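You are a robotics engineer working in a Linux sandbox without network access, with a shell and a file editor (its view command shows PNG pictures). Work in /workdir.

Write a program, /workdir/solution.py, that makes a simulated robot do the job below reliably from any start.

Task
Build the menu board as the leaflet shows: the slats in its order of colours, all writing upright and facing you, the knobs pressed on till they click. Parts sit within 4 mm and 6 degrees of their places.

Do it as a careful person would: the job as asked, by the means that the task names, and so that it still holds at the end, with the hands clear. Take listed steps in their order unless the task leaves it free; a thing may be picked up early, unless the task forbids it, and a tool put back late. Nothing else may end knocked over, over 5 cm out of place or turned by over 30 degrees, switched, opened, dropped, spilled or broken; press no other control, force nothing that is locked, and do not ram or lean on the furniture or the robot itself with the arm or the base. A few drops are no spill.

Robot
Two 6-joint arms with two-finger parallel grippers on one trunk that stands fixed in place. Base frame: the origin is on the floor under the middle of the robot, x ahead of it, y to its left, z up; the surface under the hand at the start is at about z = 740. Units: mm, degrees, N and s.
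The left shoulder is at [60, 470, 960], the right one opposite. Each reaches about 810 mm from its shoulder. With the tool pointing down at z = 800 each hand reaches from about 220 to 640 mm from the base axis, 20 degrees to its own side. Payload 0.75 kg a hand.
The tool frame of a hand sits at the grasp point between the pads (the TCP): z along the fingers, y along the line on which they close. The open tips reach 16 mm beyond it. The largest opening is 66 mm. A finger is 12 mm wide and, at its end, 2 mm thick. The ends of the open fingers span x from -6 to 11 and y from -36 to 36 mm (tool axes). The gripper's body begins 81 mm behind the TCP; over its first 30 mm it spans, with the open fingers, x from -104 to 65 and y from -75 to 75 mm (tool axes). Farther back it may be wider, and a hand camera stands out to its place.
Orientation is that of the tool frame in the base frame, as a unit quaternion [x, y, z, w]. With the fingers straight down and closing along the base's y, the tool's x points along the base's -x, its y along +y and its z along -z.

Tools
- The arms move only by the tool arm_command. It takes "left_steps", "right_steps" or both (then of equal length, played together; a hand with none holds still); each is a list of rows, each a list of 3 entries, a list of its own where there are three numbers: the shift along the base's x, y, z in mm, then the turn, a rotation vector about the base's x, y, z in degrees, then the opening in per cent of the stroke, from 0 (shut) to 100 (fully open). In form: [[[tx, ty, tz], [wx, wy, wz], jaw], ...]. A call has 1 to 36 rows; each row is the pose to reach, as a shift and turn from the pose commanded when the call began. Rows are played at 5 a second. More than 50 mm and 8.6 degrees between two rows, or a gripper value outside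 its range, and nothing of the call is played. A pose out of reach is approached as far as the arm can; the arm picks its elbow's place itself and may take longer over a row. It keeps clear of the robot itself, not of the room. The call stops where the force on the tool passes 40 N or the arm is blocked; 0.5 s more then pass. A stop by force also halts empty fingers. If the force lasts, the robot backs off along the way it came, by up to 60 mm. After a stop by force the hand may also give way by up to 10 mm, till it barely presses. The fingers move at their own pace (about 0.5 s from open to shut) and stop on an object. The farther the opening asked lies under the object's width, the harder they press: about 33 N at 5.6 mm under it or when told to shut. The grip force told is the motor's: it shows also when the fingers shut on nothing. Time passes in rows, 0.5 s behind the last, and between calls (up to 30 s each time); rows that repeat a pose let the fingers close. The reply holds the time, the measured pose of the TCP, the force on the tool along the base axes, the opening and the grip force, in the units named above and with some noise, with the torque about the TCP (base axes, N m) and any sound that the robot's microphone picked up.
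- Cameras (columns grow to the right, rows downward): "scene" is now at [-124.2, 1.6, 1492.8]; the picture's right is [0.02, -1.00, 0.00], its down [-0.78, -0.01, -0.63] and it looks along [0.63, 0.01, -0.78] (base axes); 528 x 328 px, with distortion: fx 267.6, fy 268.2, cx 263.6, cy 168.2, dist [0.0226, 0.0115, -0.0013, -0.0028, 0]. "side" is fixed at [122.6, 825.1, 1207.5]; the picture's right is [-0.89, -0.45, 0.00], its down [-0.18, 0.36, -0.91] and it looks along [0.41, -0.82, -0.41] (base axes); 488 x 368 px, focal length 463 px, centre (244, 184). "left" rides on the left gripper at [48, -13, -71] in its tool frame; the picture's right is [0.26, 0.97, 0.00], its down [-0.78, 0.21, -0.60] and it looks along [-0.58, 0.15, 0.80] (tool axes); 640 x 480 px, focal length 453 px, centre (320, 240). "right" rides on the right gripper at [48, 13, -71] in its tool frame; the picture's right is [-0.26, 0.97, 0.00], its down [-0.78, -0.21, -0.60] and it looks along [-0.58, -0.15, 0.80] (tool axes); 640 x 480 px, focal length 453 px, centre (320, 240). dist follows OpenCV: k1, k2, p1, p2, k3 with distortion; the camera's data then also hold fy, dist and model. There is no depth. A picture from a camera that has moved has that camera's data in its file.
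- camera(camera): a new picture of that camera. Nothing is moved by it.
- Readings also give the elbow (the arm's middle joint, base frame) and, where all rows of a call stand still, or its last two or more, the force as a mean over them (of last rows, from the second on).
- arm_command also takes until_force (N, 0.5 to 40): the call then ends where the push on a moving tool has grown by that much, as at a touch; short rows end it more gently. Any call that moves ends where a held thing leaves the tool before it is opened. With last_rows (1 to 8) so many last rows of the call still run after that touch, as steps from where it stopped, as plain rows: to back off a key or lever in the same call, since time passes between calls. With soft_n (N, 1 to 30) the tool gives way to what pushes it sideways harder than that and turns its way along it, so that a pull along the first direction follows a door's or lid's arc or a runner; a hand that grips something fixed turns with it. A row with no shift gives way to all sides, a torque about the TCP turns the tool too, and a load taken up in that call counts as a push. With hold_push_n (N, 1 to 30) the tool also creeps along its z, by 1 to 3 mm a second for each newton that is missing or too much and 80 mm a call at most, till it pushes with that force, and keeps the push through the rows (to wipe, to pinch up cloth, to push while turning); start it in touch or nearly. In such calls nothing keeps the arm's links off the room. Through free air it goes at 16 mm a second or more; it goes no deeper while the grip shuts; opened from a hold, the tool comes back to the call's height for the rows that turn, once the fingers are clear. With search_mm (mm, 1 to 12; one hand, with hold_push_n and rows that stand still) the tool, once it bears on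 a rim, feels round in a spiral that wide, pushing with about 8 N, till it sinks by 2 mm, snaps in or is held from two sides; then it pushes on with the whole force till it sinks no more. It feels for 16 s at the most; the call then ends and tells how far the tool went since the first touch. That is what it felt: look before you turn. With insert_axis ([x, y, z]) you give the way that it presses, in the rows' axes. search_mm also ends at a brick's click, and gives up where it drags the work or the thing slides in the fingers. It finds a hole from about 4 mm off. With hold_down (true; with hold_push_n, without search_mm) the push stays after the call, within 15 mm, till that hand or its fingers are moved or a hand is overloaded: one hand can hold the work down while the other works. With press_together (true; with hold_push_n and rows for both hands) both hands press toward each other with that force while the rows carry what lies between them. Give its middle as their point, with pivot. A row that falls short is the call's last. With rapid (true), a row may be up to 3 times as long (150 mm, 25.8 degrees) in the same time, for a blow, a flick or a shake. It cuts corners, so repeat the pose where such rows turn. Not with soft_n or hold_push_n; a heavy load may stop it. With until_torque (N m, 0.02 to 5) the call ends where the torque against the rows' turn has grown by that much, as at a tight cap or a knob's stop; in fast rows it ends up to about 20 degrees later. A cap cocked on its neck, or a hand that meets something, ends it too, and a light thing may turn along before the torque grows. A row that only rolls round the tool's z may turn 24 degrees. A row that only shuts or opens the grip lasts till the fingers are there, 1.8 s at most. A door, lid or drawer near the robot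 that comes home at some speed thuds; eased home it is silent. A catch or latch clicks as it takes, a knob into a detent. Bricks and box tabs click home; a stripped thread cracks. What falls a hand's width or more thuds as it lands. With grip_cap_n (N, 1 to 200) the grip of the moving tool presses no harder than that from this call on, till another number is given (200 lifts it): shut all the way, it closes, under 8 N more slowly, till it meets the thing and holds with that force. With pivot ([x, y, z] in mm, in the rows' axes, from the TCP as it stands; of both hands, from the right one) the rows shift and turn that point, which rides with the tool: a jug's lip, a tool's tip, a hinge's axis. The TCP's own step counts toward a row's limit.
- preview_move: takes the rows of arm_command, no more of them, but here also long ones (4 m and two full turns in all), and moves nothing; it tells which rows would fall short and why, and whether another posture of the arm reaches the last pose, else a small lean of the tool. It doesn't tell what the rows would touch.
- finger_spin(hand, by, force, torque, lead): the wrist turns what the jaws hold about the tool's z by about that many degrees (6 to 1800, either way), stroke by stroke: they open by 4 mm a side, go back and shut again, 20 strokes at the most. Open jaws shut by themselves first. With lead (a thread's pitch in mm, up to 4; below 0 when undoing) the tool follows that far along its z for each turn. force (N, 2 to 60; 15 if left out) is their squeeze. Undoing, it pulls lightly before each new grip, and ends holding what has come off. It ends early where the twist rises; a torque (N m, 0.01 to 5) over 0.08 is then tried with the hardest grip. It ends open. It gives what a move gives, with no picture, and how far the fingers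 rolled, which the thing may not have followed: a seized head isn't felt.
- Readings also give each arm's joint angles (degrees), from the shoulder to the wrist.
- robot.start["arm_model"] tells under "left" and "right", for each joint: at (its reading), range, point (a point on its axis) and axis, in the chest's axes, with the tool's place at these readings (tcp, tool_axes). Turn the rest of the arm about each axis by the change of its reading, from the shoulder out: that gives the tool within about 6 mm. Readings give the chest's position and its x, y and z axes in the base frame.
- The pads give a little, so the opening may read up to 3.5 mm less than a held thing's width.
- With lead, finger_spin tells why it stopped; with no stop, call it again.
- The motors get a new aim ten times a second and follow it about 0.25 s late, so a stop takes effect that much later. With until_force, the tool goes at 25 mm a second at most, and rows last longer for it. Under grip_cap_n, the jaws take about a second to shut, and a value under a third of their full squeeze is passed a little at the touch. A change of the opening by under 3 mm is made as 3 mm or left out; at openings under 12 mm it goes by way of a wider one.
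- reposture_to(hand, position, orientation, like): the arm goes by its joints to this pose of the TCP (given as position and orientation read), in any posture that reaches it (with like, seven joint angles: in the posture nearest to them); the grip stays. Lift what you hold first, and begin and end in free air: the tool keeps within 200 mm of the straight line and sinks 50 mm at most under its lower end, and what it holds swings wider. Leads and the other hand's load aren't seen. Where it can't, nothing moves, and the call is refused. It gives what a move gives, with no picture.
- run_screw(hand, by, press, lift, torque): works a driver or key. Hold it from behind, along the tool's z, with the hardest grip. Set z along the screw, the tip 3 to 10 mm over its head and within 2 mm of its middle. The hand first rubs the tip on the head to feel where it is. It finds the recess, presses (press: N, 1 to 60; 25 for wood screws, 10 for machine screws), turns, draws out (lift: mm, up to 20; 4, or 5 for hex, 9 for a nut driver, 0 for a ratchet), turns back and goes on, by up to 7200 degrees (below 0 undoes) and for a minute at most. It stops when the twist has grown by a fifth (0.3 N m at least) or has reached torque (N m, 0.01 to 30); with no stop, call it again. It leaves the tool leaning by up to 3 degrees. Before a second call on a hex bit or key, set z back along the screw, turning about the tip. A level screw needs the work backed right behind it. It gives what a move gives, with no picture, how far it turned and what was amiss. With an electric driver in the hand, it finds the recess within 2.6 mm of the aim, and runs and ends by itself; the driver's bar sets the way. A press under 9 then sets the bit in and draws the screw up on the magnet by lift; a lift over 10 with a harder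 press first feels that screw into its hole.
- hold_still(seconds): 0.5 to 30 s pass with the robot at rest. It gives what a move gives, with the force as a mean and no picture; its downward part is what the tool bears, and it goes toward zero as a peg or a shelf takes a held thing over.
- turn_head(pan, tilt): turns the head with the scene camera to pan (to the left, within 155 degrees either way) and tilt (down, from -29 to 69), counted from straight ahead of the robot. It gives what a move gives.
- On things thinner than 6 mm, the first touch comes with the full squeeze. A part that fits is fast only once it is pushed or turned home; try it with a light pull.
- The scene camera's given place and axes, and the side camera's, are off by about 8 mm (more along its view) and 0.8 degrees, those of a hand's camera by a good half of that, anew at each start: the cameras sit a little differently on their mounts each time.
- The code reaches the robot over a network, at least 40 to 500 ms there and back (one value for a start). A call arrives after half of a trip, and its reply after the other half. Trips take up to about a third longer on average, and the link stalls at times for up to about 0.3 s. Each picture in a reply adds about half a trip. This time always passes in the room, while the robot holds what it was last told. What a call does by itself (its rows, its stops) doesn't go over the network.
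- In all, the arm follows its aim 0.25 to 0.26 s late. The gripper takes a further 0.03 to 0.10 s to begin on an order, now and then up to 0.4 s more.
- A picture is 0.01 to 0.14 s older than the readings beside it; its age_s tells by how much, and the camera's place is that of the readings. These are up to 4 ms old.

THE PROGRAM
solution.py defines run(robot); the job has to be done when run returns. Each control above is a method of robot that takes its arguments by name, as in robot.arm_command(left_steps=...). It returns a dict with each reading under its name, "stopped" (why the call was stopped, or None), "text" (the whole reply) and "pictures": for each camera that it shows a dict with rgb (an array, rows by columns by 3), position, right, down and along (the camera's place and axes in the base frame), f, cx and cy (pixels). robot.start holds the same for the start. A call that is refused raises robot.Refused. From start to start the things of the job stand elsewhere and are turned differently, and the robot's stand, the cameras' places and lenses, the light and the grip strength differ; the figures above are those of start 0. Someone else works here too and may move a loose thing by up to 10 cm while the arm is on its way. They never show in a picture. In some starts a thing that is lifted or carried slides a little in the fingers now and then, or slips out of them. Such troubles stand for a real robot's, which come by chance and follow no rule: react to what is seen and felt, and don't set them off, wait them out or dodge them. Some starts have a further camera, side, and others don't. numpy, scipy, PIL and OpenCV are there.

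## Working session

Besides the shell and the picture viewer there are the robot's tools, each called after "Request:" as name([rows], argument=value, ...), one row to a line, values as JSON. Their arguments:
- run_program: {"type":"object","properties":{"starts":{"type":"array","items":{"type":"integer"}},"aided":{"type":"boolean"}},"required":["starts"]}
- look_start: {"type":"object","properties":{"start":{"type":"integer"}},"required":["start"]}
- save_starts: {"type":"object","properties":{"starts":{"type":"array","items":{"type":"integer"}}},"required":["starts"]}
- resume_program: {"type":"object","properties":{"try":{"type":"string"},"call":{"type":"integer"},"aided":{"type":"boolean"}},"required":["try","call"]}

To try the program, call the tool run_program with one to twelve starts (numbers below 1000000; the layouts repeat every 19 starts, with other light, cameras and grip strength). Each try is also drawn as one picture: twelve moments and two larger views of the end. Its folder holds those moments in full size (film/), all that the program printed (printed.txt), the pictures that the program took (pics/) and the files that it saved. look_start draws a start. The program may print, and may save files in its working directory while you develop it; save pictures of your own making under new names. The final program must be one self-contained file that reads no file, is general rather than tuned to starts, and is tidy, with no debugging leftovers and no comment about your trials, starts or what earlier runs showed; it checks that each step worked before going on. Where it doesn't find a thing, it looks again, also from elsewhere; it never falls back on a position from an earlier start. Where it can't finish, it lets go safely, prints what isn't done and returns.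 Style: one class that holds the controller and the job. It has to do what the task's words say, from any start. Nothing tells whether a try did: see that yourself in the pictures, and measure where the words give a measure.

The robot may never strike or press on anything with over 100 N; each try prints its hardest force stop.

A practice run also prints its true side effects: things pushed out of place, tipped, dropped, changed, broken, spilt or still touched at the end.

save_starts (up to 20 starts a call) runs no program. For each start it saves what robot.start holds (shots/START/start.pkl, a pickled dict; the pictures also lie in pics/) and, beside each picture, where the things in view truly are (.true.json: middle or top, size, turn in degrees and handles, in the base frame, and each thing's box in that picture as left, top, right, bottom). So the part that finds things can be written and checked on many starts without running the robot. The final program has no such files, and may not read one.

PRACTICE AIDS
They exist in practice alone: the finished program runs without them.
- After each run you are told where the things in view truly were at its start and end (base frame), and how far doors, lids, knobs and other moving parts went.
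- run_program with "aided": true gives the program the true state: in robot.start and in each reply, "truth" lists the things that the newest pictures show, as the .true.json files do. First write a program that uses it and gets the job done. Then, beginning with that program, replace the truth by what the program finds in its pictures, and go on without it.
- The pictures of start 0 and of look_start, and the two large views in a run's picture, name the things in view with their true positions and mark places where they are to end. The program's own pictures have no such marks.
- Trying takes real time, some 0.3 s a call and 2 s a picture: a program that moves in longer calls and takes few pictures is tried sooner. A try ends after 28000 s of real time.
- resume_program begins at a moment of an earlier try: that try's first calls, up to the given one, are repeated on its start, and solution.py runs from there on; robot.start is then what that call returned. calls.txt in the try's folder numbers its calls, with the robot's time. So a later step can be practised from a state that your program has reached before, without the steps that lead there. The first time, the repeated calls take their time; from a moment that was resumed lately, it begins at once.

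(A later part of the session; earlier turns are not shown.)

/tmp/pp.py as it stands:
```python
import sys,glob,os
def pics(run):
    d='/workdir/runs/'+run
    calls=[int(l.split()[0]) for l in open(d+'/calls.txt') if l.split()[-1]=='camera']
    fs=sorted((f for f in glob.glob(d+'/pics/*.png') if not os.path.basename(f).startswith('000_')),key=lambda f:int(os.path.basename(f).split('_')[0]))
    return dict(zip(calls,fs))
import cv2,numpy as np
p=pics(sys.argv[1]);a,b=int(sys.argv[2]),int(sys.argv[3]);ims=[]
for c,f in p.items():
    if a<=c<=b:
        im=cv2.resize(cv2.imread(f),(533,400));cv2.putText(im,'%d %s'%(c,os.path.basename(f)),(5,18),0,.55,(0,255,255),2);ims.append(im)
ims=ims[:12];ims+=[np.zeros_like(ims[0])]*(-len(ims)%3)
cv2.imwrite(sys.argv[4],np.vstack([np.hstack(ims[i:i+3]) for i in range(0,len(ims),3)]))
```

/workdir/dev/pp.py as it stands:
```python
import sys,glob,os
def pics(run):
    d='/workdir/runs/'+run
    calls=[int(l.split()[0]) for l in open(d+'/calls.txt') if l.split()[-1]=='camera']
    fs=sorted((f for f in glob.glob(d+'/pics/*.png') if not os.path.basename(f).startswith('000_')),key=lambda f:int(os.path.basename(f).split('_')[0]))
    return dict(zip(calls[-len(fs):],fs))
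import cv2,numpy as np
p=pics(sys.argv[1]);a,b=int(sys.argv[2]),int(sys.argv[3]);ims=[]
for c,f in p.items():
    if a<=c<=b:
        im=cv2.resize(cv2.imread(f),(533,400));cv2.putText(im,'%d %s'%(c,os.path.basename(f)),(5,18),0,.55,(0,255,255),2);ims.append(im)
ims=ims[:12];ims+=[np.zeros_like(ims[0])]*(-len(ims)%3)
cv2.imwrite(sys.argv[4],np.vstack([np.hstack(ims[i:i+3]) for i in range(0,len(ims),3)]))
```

View /workdir/dev/a.png

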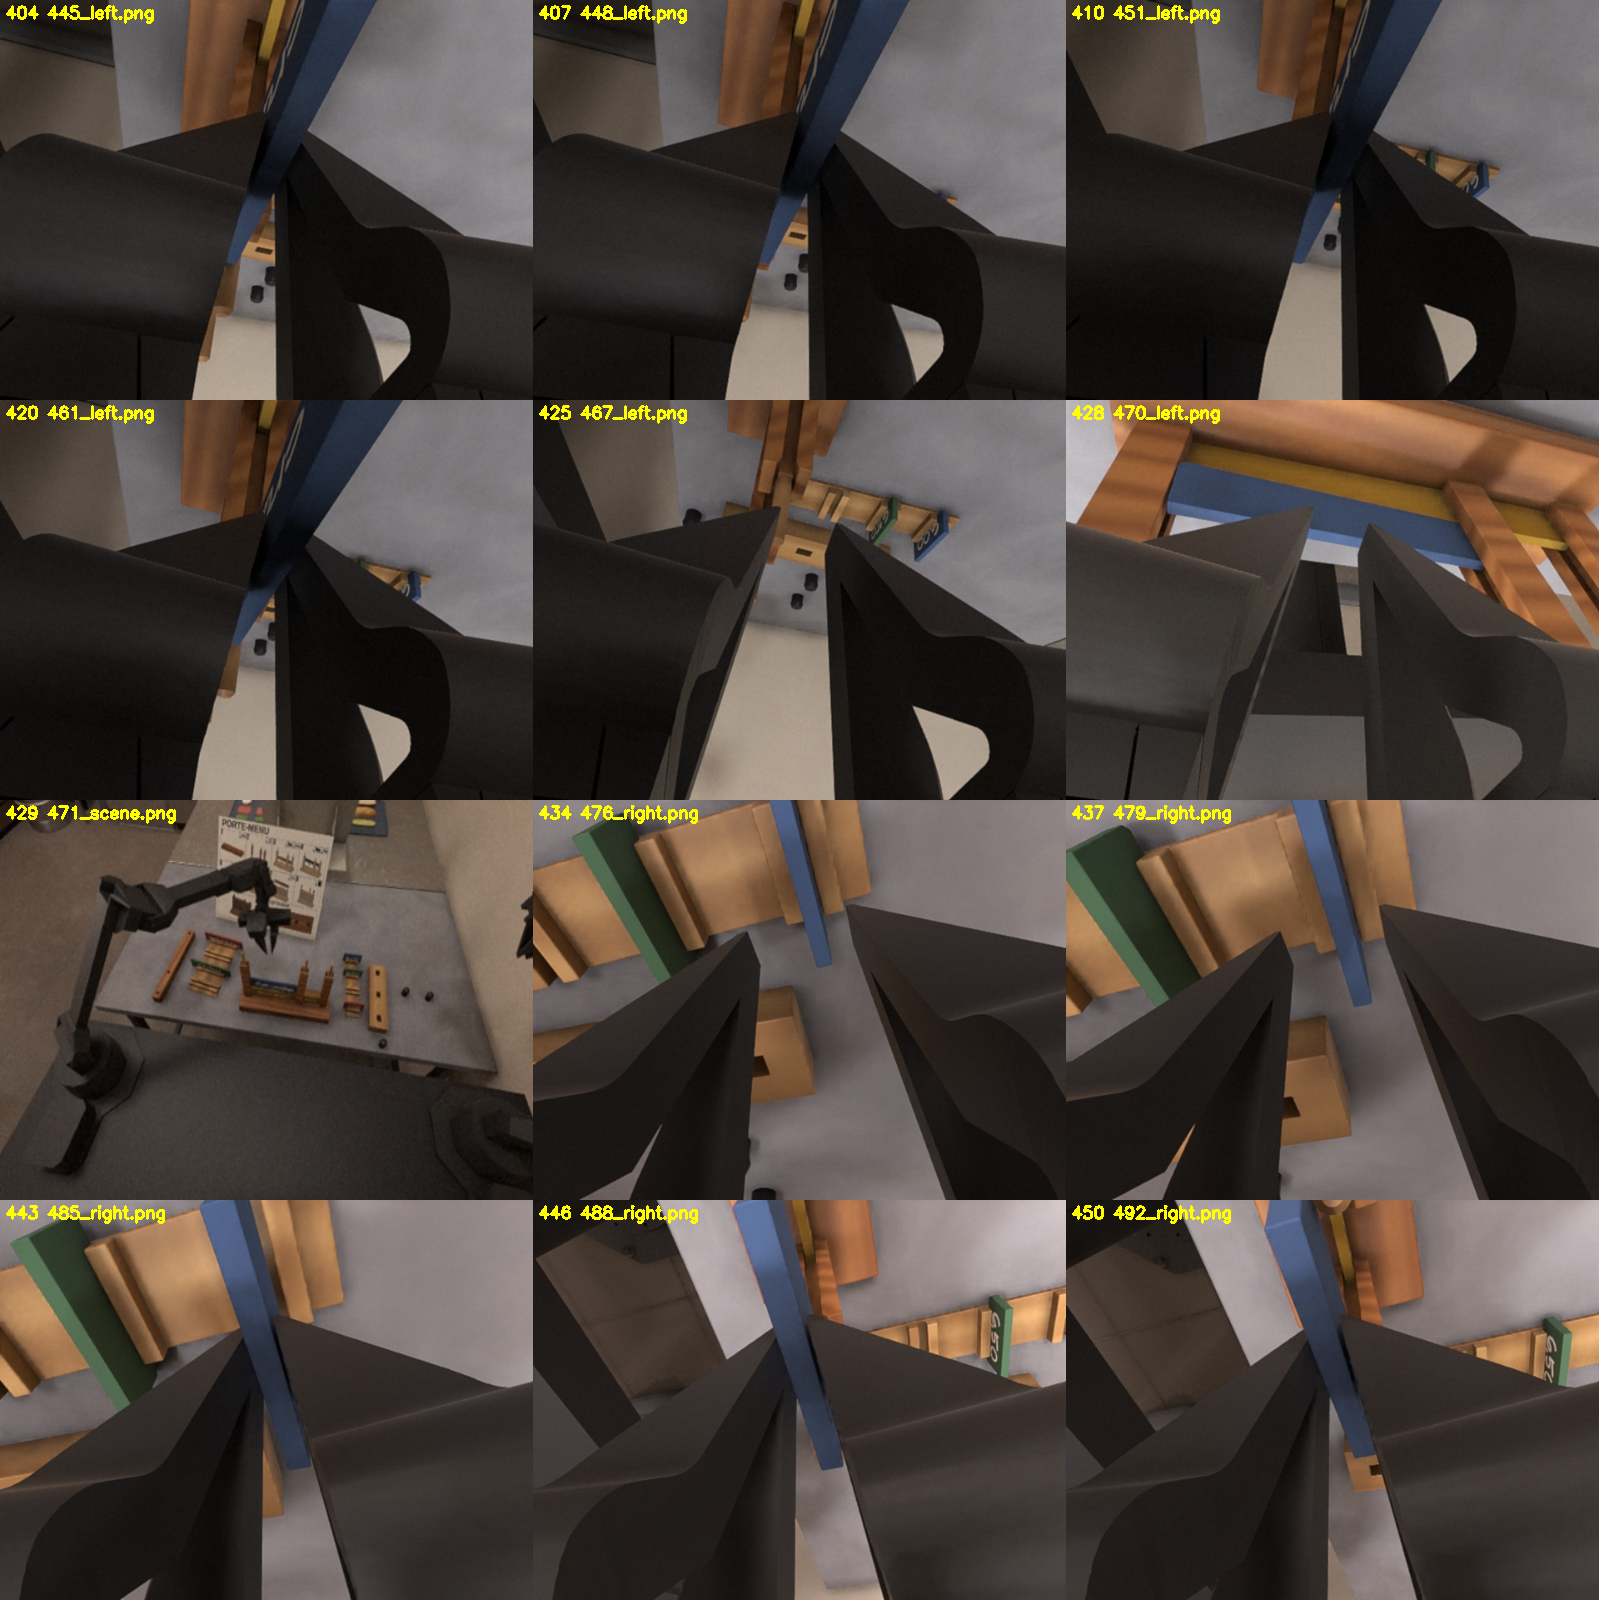

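View /workdir/runs/049_start76/film.png

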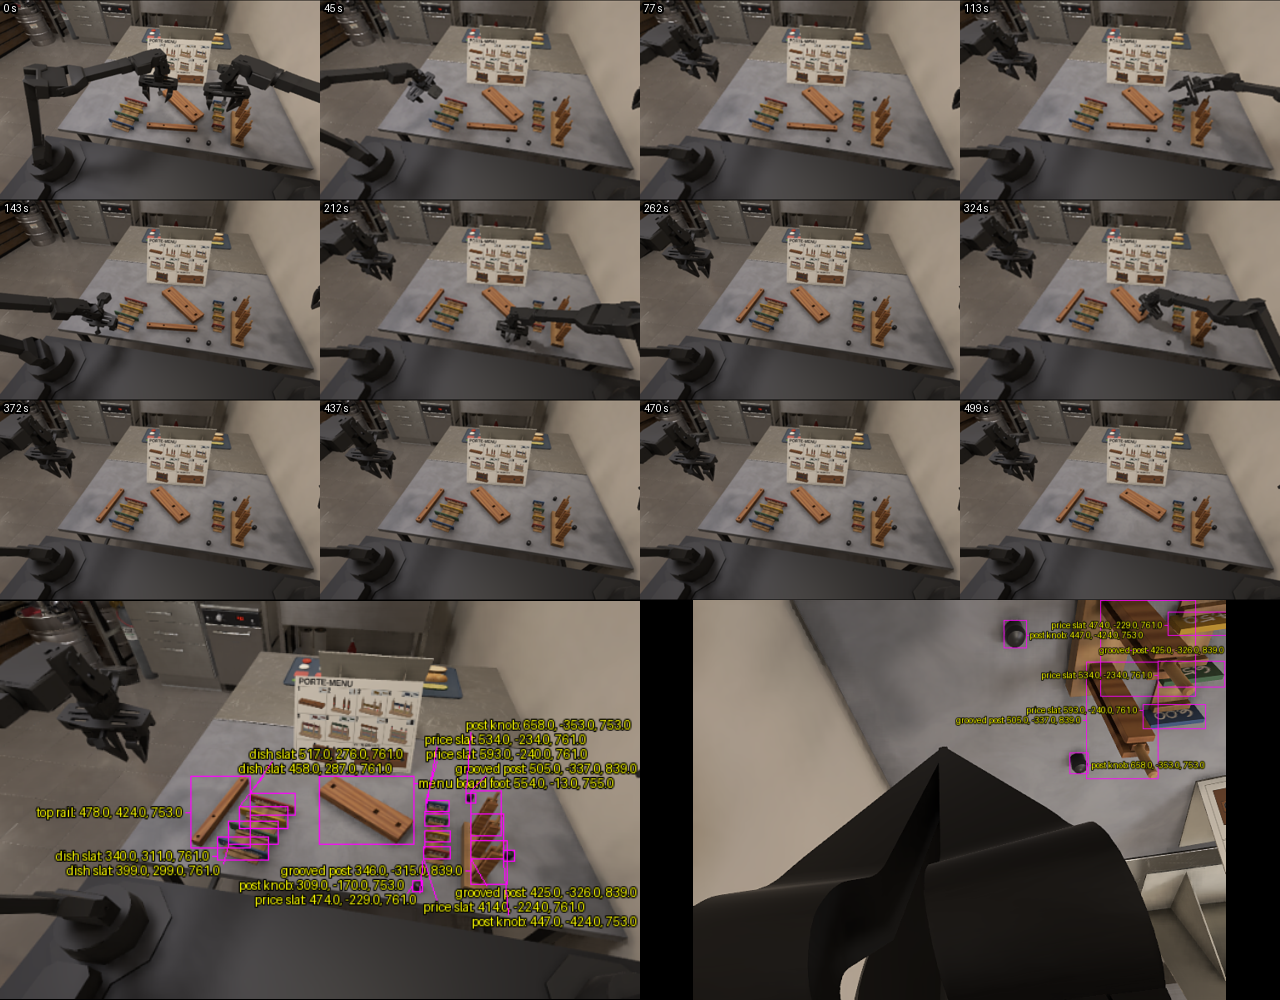

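```bash
cd /workdir; awk '{printf "%s:%s ",$1,substr($4,1,3)} NR%25==0{print ""}' runs/049_start76/calls.txt | tail -6; python3 dev/pp.py 049_start76 118 175 dev/a.png
```

```text
101:arm 102:hol 103:cam 104:arm 105:arm 106:arm 107:arm 108:hol 109:cam 110:cam 111:arm 112:arm 113:hol 114:cam 115:rep 116:rep 117:arm 118:cam 119:arm 120:hol 121:cam 122:cam 123:arm 124:arm 125:arm 
126:hol 127:cam 128:arm 129:hol 130:cam 131:arm 132:arm 133:arm 134:rep 135:arm 136:arm 137:rep 138:arm 139:cam 140:cam 141:arm 142:arm 143:hol 144:cam 145:arm 146:hol 147:cam 148:arm 149:arm 150:arm 
151:rep 152:arm 153:arm 154:rep 155:arm 156:arm 157:cam 158:cam 159:arm 160:arm 161:hol 162:cam 163:arm 164:hol 165:cam 166:arm 167:arm 168:arm 169:rep 170:arm 171:arm 172:rep 173:arm 174:cam 175:cam 
176:arm 177:arm 178:hol 179:cam 180:arm 181:hol 182:cam 183:arm 184:arm 185:arm 186:rep 187:arm 188:arm 189:rep 190:arm 191:arm 192:cam 193:cam 194:arm 195:arm 196:hol 197:cam 198:arm 199:hol 200:cam 
201:arm 202:arm 203:arm 204:rep 205:arm 206:arm 207:rep 208:arm 209:cam 210:cam 211:arm 212:arm 213:hol 214:cam 215:arm 216:hol 217:cam 218:arm 219:arm 220:arm 221:rep 222:arm 223:arm 224:rep 225:arm 
226:arm 227:cam 228:cam 229:arm 230:arm 231:hol 232:cam 233:arm 234:hol 235:cam 236:arm 237:arm 238:arm 239:arm 240:rep 241:arm 
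```

View /workdir/dev/a.png

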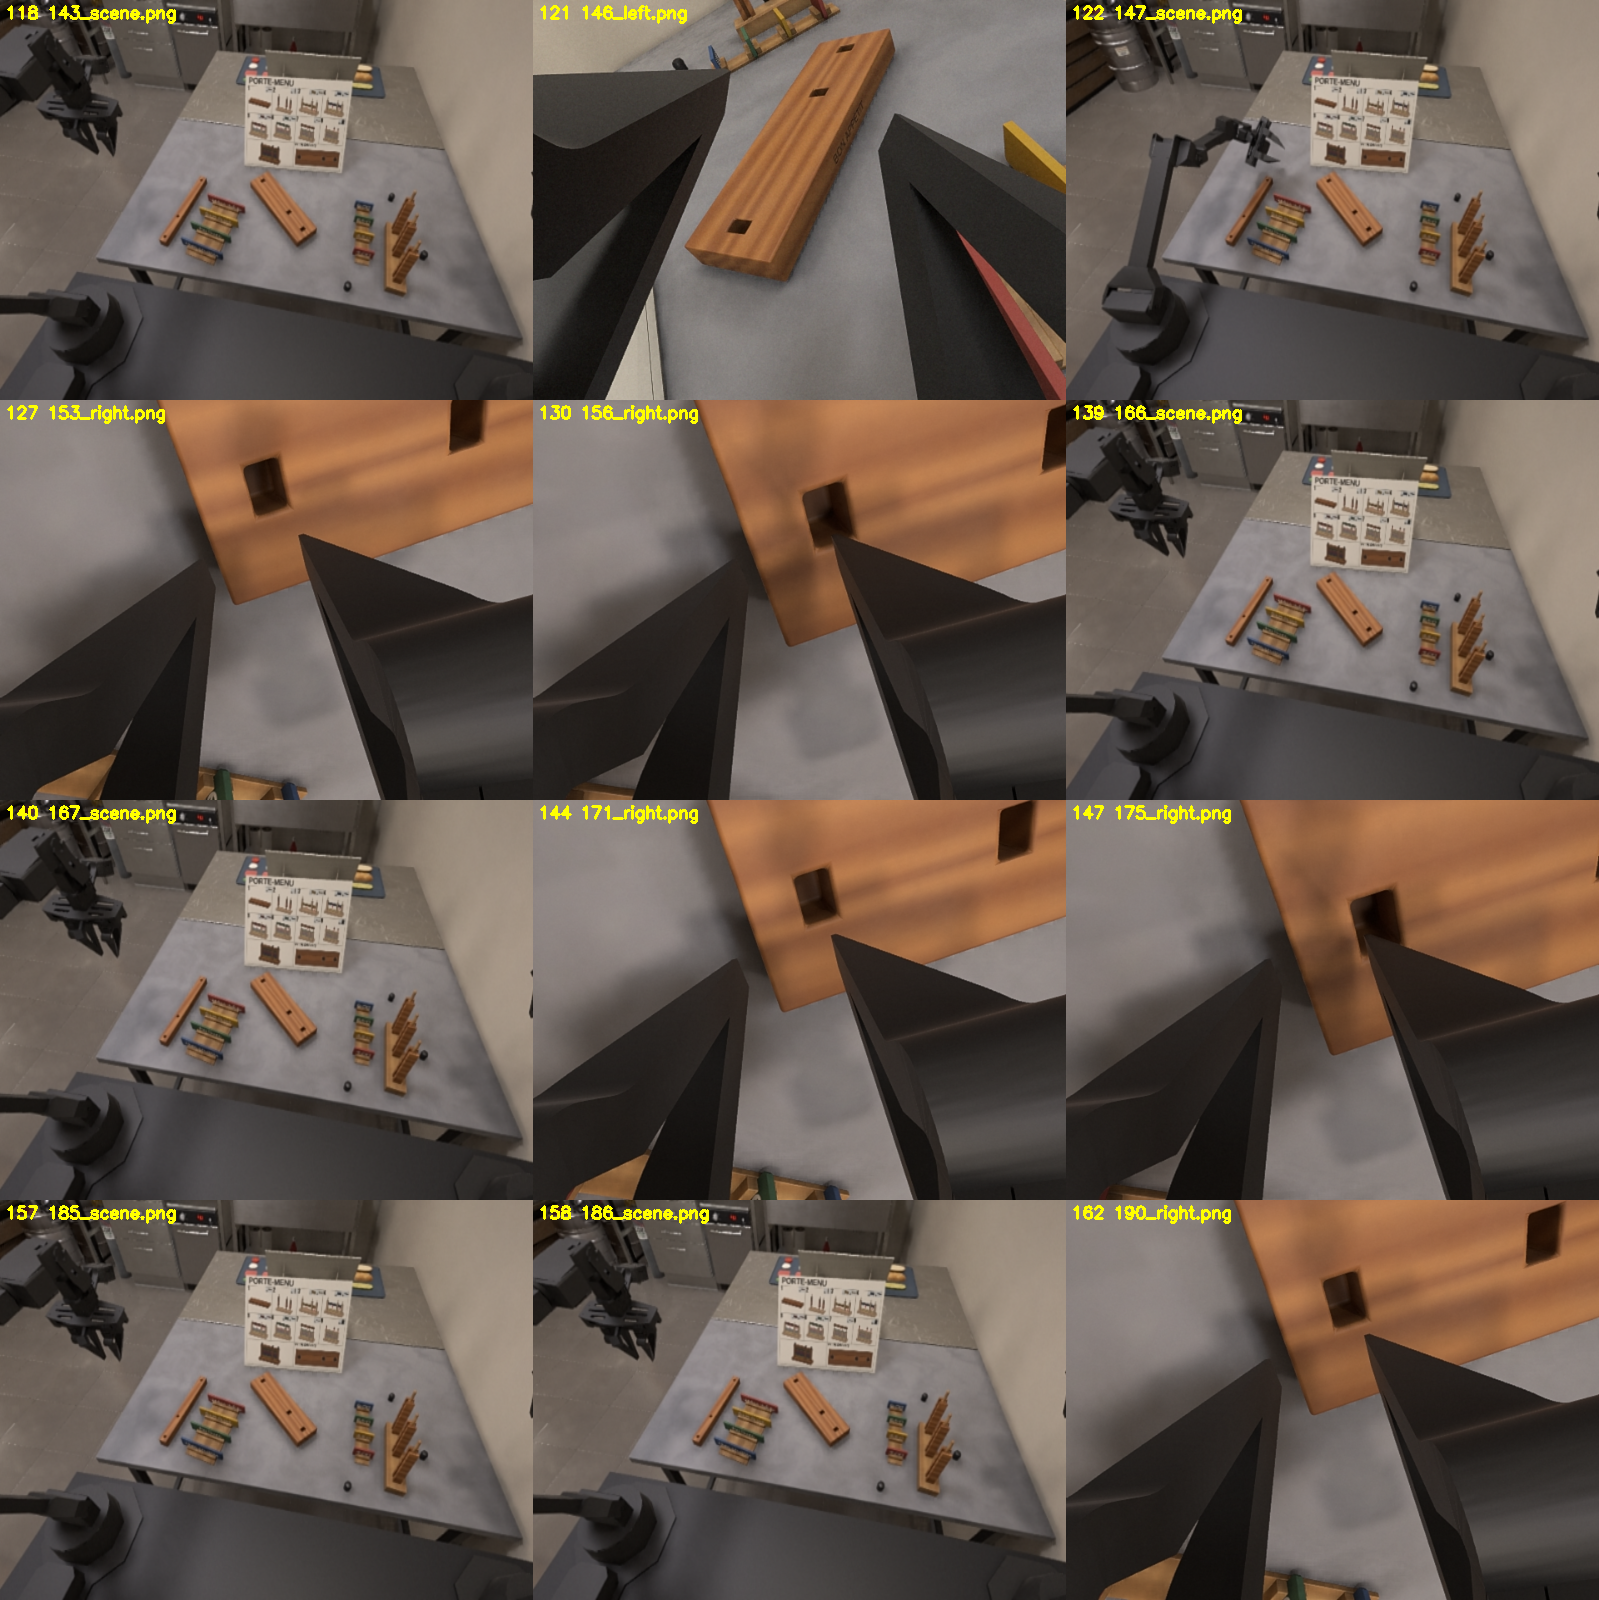

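View /workdir/runs/049_start78/film.png

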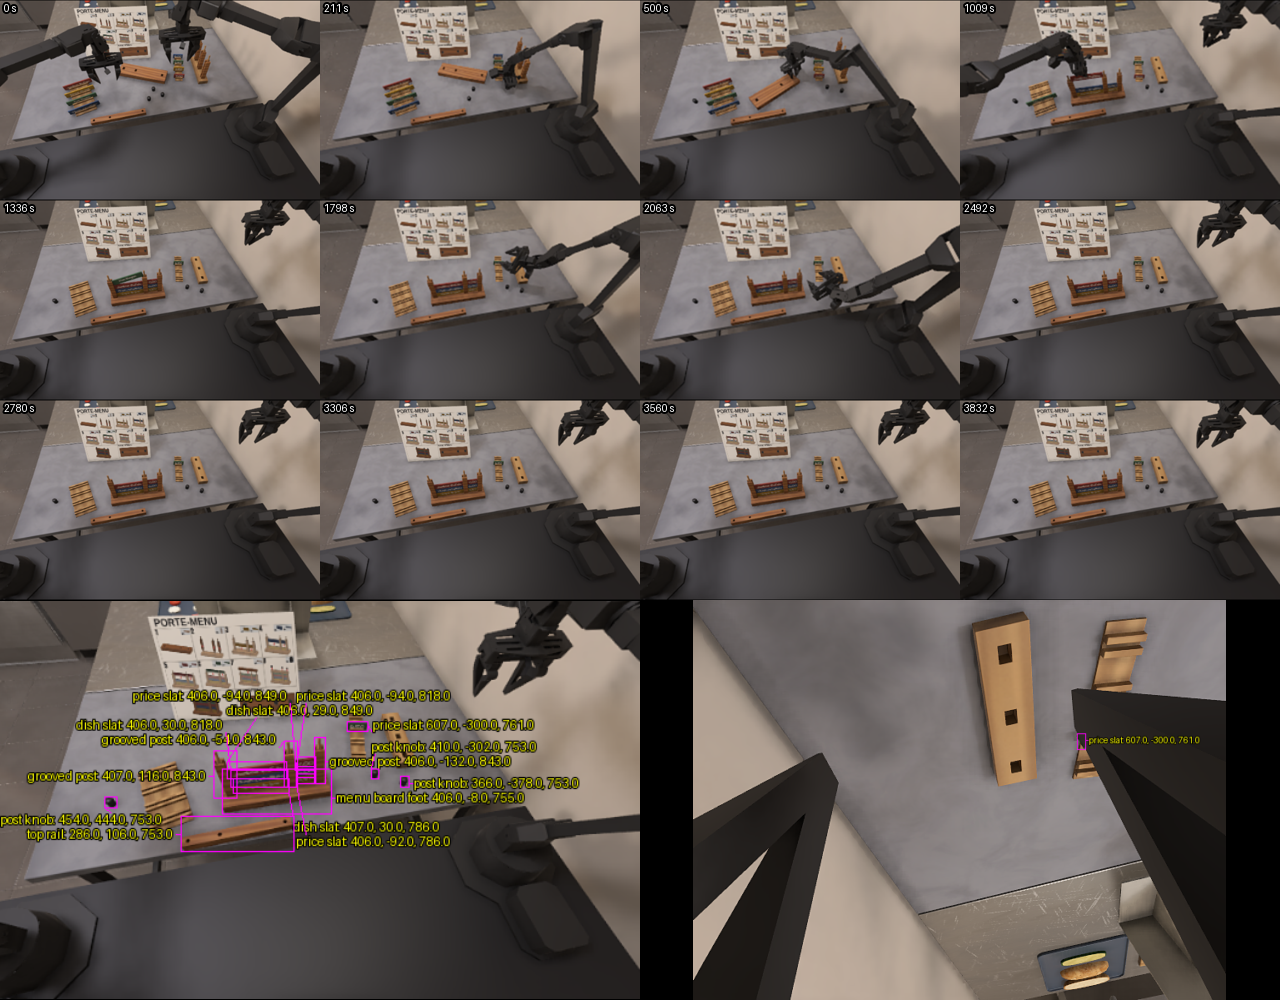

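```bash
cd /workdir; awk '$1>560 && $1<760 {printf "%s:%s ",$1,substr($4,1,3)} NR%25==0 && $1>560 && $1<760{print ""}' runs/049_start78/calls.txt
```

```text
561:cam 562:arm 563:arm 564:arm 565:arm 566:arm 567:arm 568:arm 569:arm 570:hol 571:cam 572:arm 573:arm 574:arm 575:hol 
576:cam 577:arm 578:arm 579:hol 580:cam 581:arm 582:hol 583:cam 584:rep 585:rep 586:arm 587:arm 588:cam 589:arm 590:hol 591:cam 592:hol 593:cam 594:arm 595:arm 596:hol 597:cam 598:arm 599:hol 600:cam 
601:rep 602:rep 603:arm 604:arm 605:cam 606:arm 607:arm 608:hol 609:cam 610:hol 611:cam 612:arm 613:arm 614:arm 615:hol 616:cam 617:arm 618:hol 619:cam 620:rep 621:rep 622:arm 623:arm 624:cam 625:arm 
626:arm 627:hol 628:cam 629:hol 630:cam 631:arm 632:arm 633:arm 634:arm 635:hol 636:cam 637:arm 638:hol 639:cam 640:rep 641:rep 642:arm 643:arm 644:cam 645:arm 646:hol 647:cam 648:arm 649:arm 650:arm 
651:cam 652:arm 653:hol 654:cam 655:arm 656:hol 657:cam 658:arm 659:arm 660:hol 661:cam 662:arm 663:hol 664:cam 665:arm 666:arm 667:arm 668:hol 669:cam 670:arm 671:arm 672:hol 673:cam 674:arm 675:hol 
676:cam 677:arm 678:arm 679:arm 680:hol 681:cam 682:arm 683:arm 684:arm 685:hol 686:cam 687:arm 688:arm 689:hol 690:cam 691:arm 692:arm 693:hol 694:cam 695:arm 696:arm 697:hol 698:cam 699:arm 700:arm 
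701:hol 702:cam 703:arm 704:arm 705:hol 706:cam 707:rep 708:rep 709:arm 710:arm 711:cam 712:arm 713:arm 714:cam 715:arm 716:hol 717:cam 718:arm 719:hol 720:cam 721:arm 722:hol 723:cam 724:cam 725:arm 
726:arm 727:hol 728:cam 729:arm 730:arm 731:arm 732:arm 733:cam 734:arm 735:arm 736:arm 737:cam 738:arm 739:hol 740:cam 741:arm 742:arm 743:hol 744:cam 745:arm 746:arm 747:hol 748:cam 749:arm 750:arm 
751:hol 752:cam 753:arm 754:hol 755:cam 756:arm 757:arm 758:arm 759:hol 
```

```bash
cd /workdir; python3 dev/pp.py 049_start78 545 600 dev/a.png;python3 dev/pp.py 049_start78 605 662 dev/b.png
```

```text
(no output)
```

View /workdir/dev/a.png

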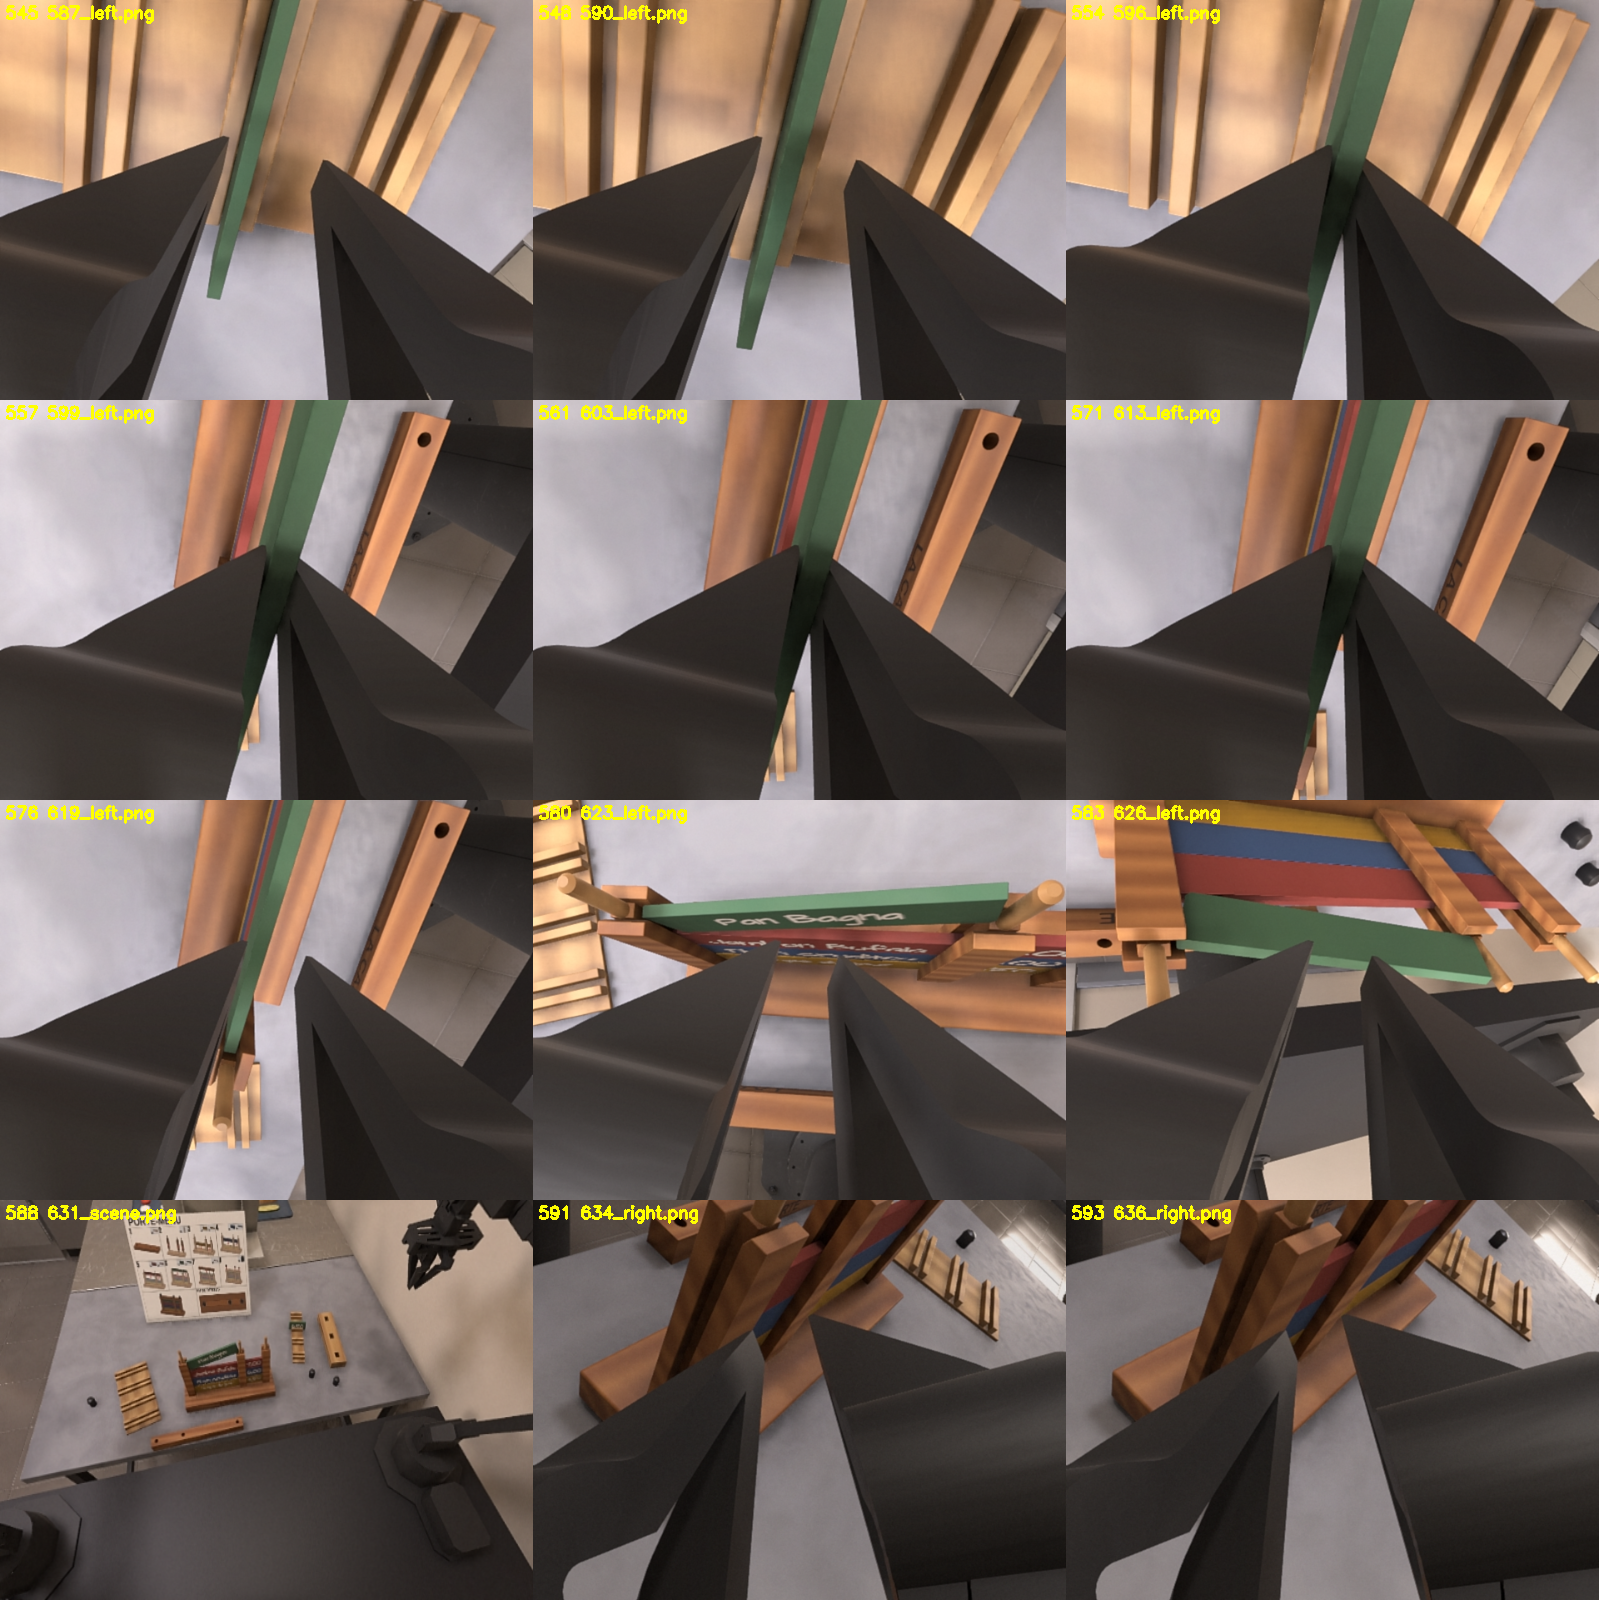

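```bash
cd /workdir; python3 dev/pp.py 049_start78 619 674 dev/b.png; awk '$1>=619 && $1<=712 {printf "%s:%s:%s ",$1,$2,substr($4,1,3)}' runs/049_start78/calls.txt
```

```text
619:1263.2:cam 620:1264.9:rep 621:1266.1:rep 622:1274.3:arm 623:1276.3:arm 624:1276.7:cam 625:1286.0:arm 626:1287.3:arm 627:1288.8:hol 628:1289.2:cam 629:1291.5:hol 630:1292.0:cam 631:1301.1:arm 632:1302.6:arm 633:1311.0:arm 634:1313.2:arm 635:1314.6:hol 636:1315.0:cam 637:1320.3:arm 638:1321.7:hol 639:1322.2:cam 640:1324.0:rep 641:1325.2:rep 642:1333.4:arm 643:1335.3:arm 644:1335.8:cam 645:1341.3:arm 646:1342.8:hol 647:1343.2:cam 648:1346.2:arm 649:1351.0:arm 650:1353.1:arm 651:1353.6:cam 652:1360.2:arm 653:1361.7:hol 654:1362.1:cam 655:1368.4:arm 656:1369.8:hol 657:1370.3:cam 658:1381.7:arm 659:1385.8:arm 660:1387.2:hol 661:1387.7:cam 662:1394.4:arm 663:1395.8:hol 664:1396.2:cam 665:1407.6:arm 666:1409.3:arm 667:1415.2:arm 668:1416.7:hol 669:1417.1:cam 670:1426.0:arm 671:1430.6:arm 672:1432.0:hol 673:1432.5:cam 674:1445.7:arm 675:1447.2:hol 676:1447.6:cam 677:1460.8:arm 678:1470.0:arm 679:1471.7:arm 680:1473.2:hol 681:1473.6:cam 682:1487.4:arm 683:1489.1:arm 684:1495.4:arm 685:1496.9:hol 686:1497.3:cam 687:1508.6:arm 688:1514.6:arm 689:1516.1:hol 690:1516.5:cam 691:1527.5:arm 692:1533.6:arm 693:1535.0:hol 694:1535.5:cam 695:1547.9:arm 696:1554.9:arm 697:1556.3:hol 698:1556.8:cam 699:1570.3:arm 700:1577.8:arm 701:1579.3:hol 702:1579.7:cam 703:1598.0:arm 704:1604.0:arm 705:1605.4:hol 706:1605.9:cam 707:1617.0:rep 708:1618.2:rep 709:1626.4:arm 710:1628.1:arm 711:1628.5:cam 712:1631.2:arm 
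```

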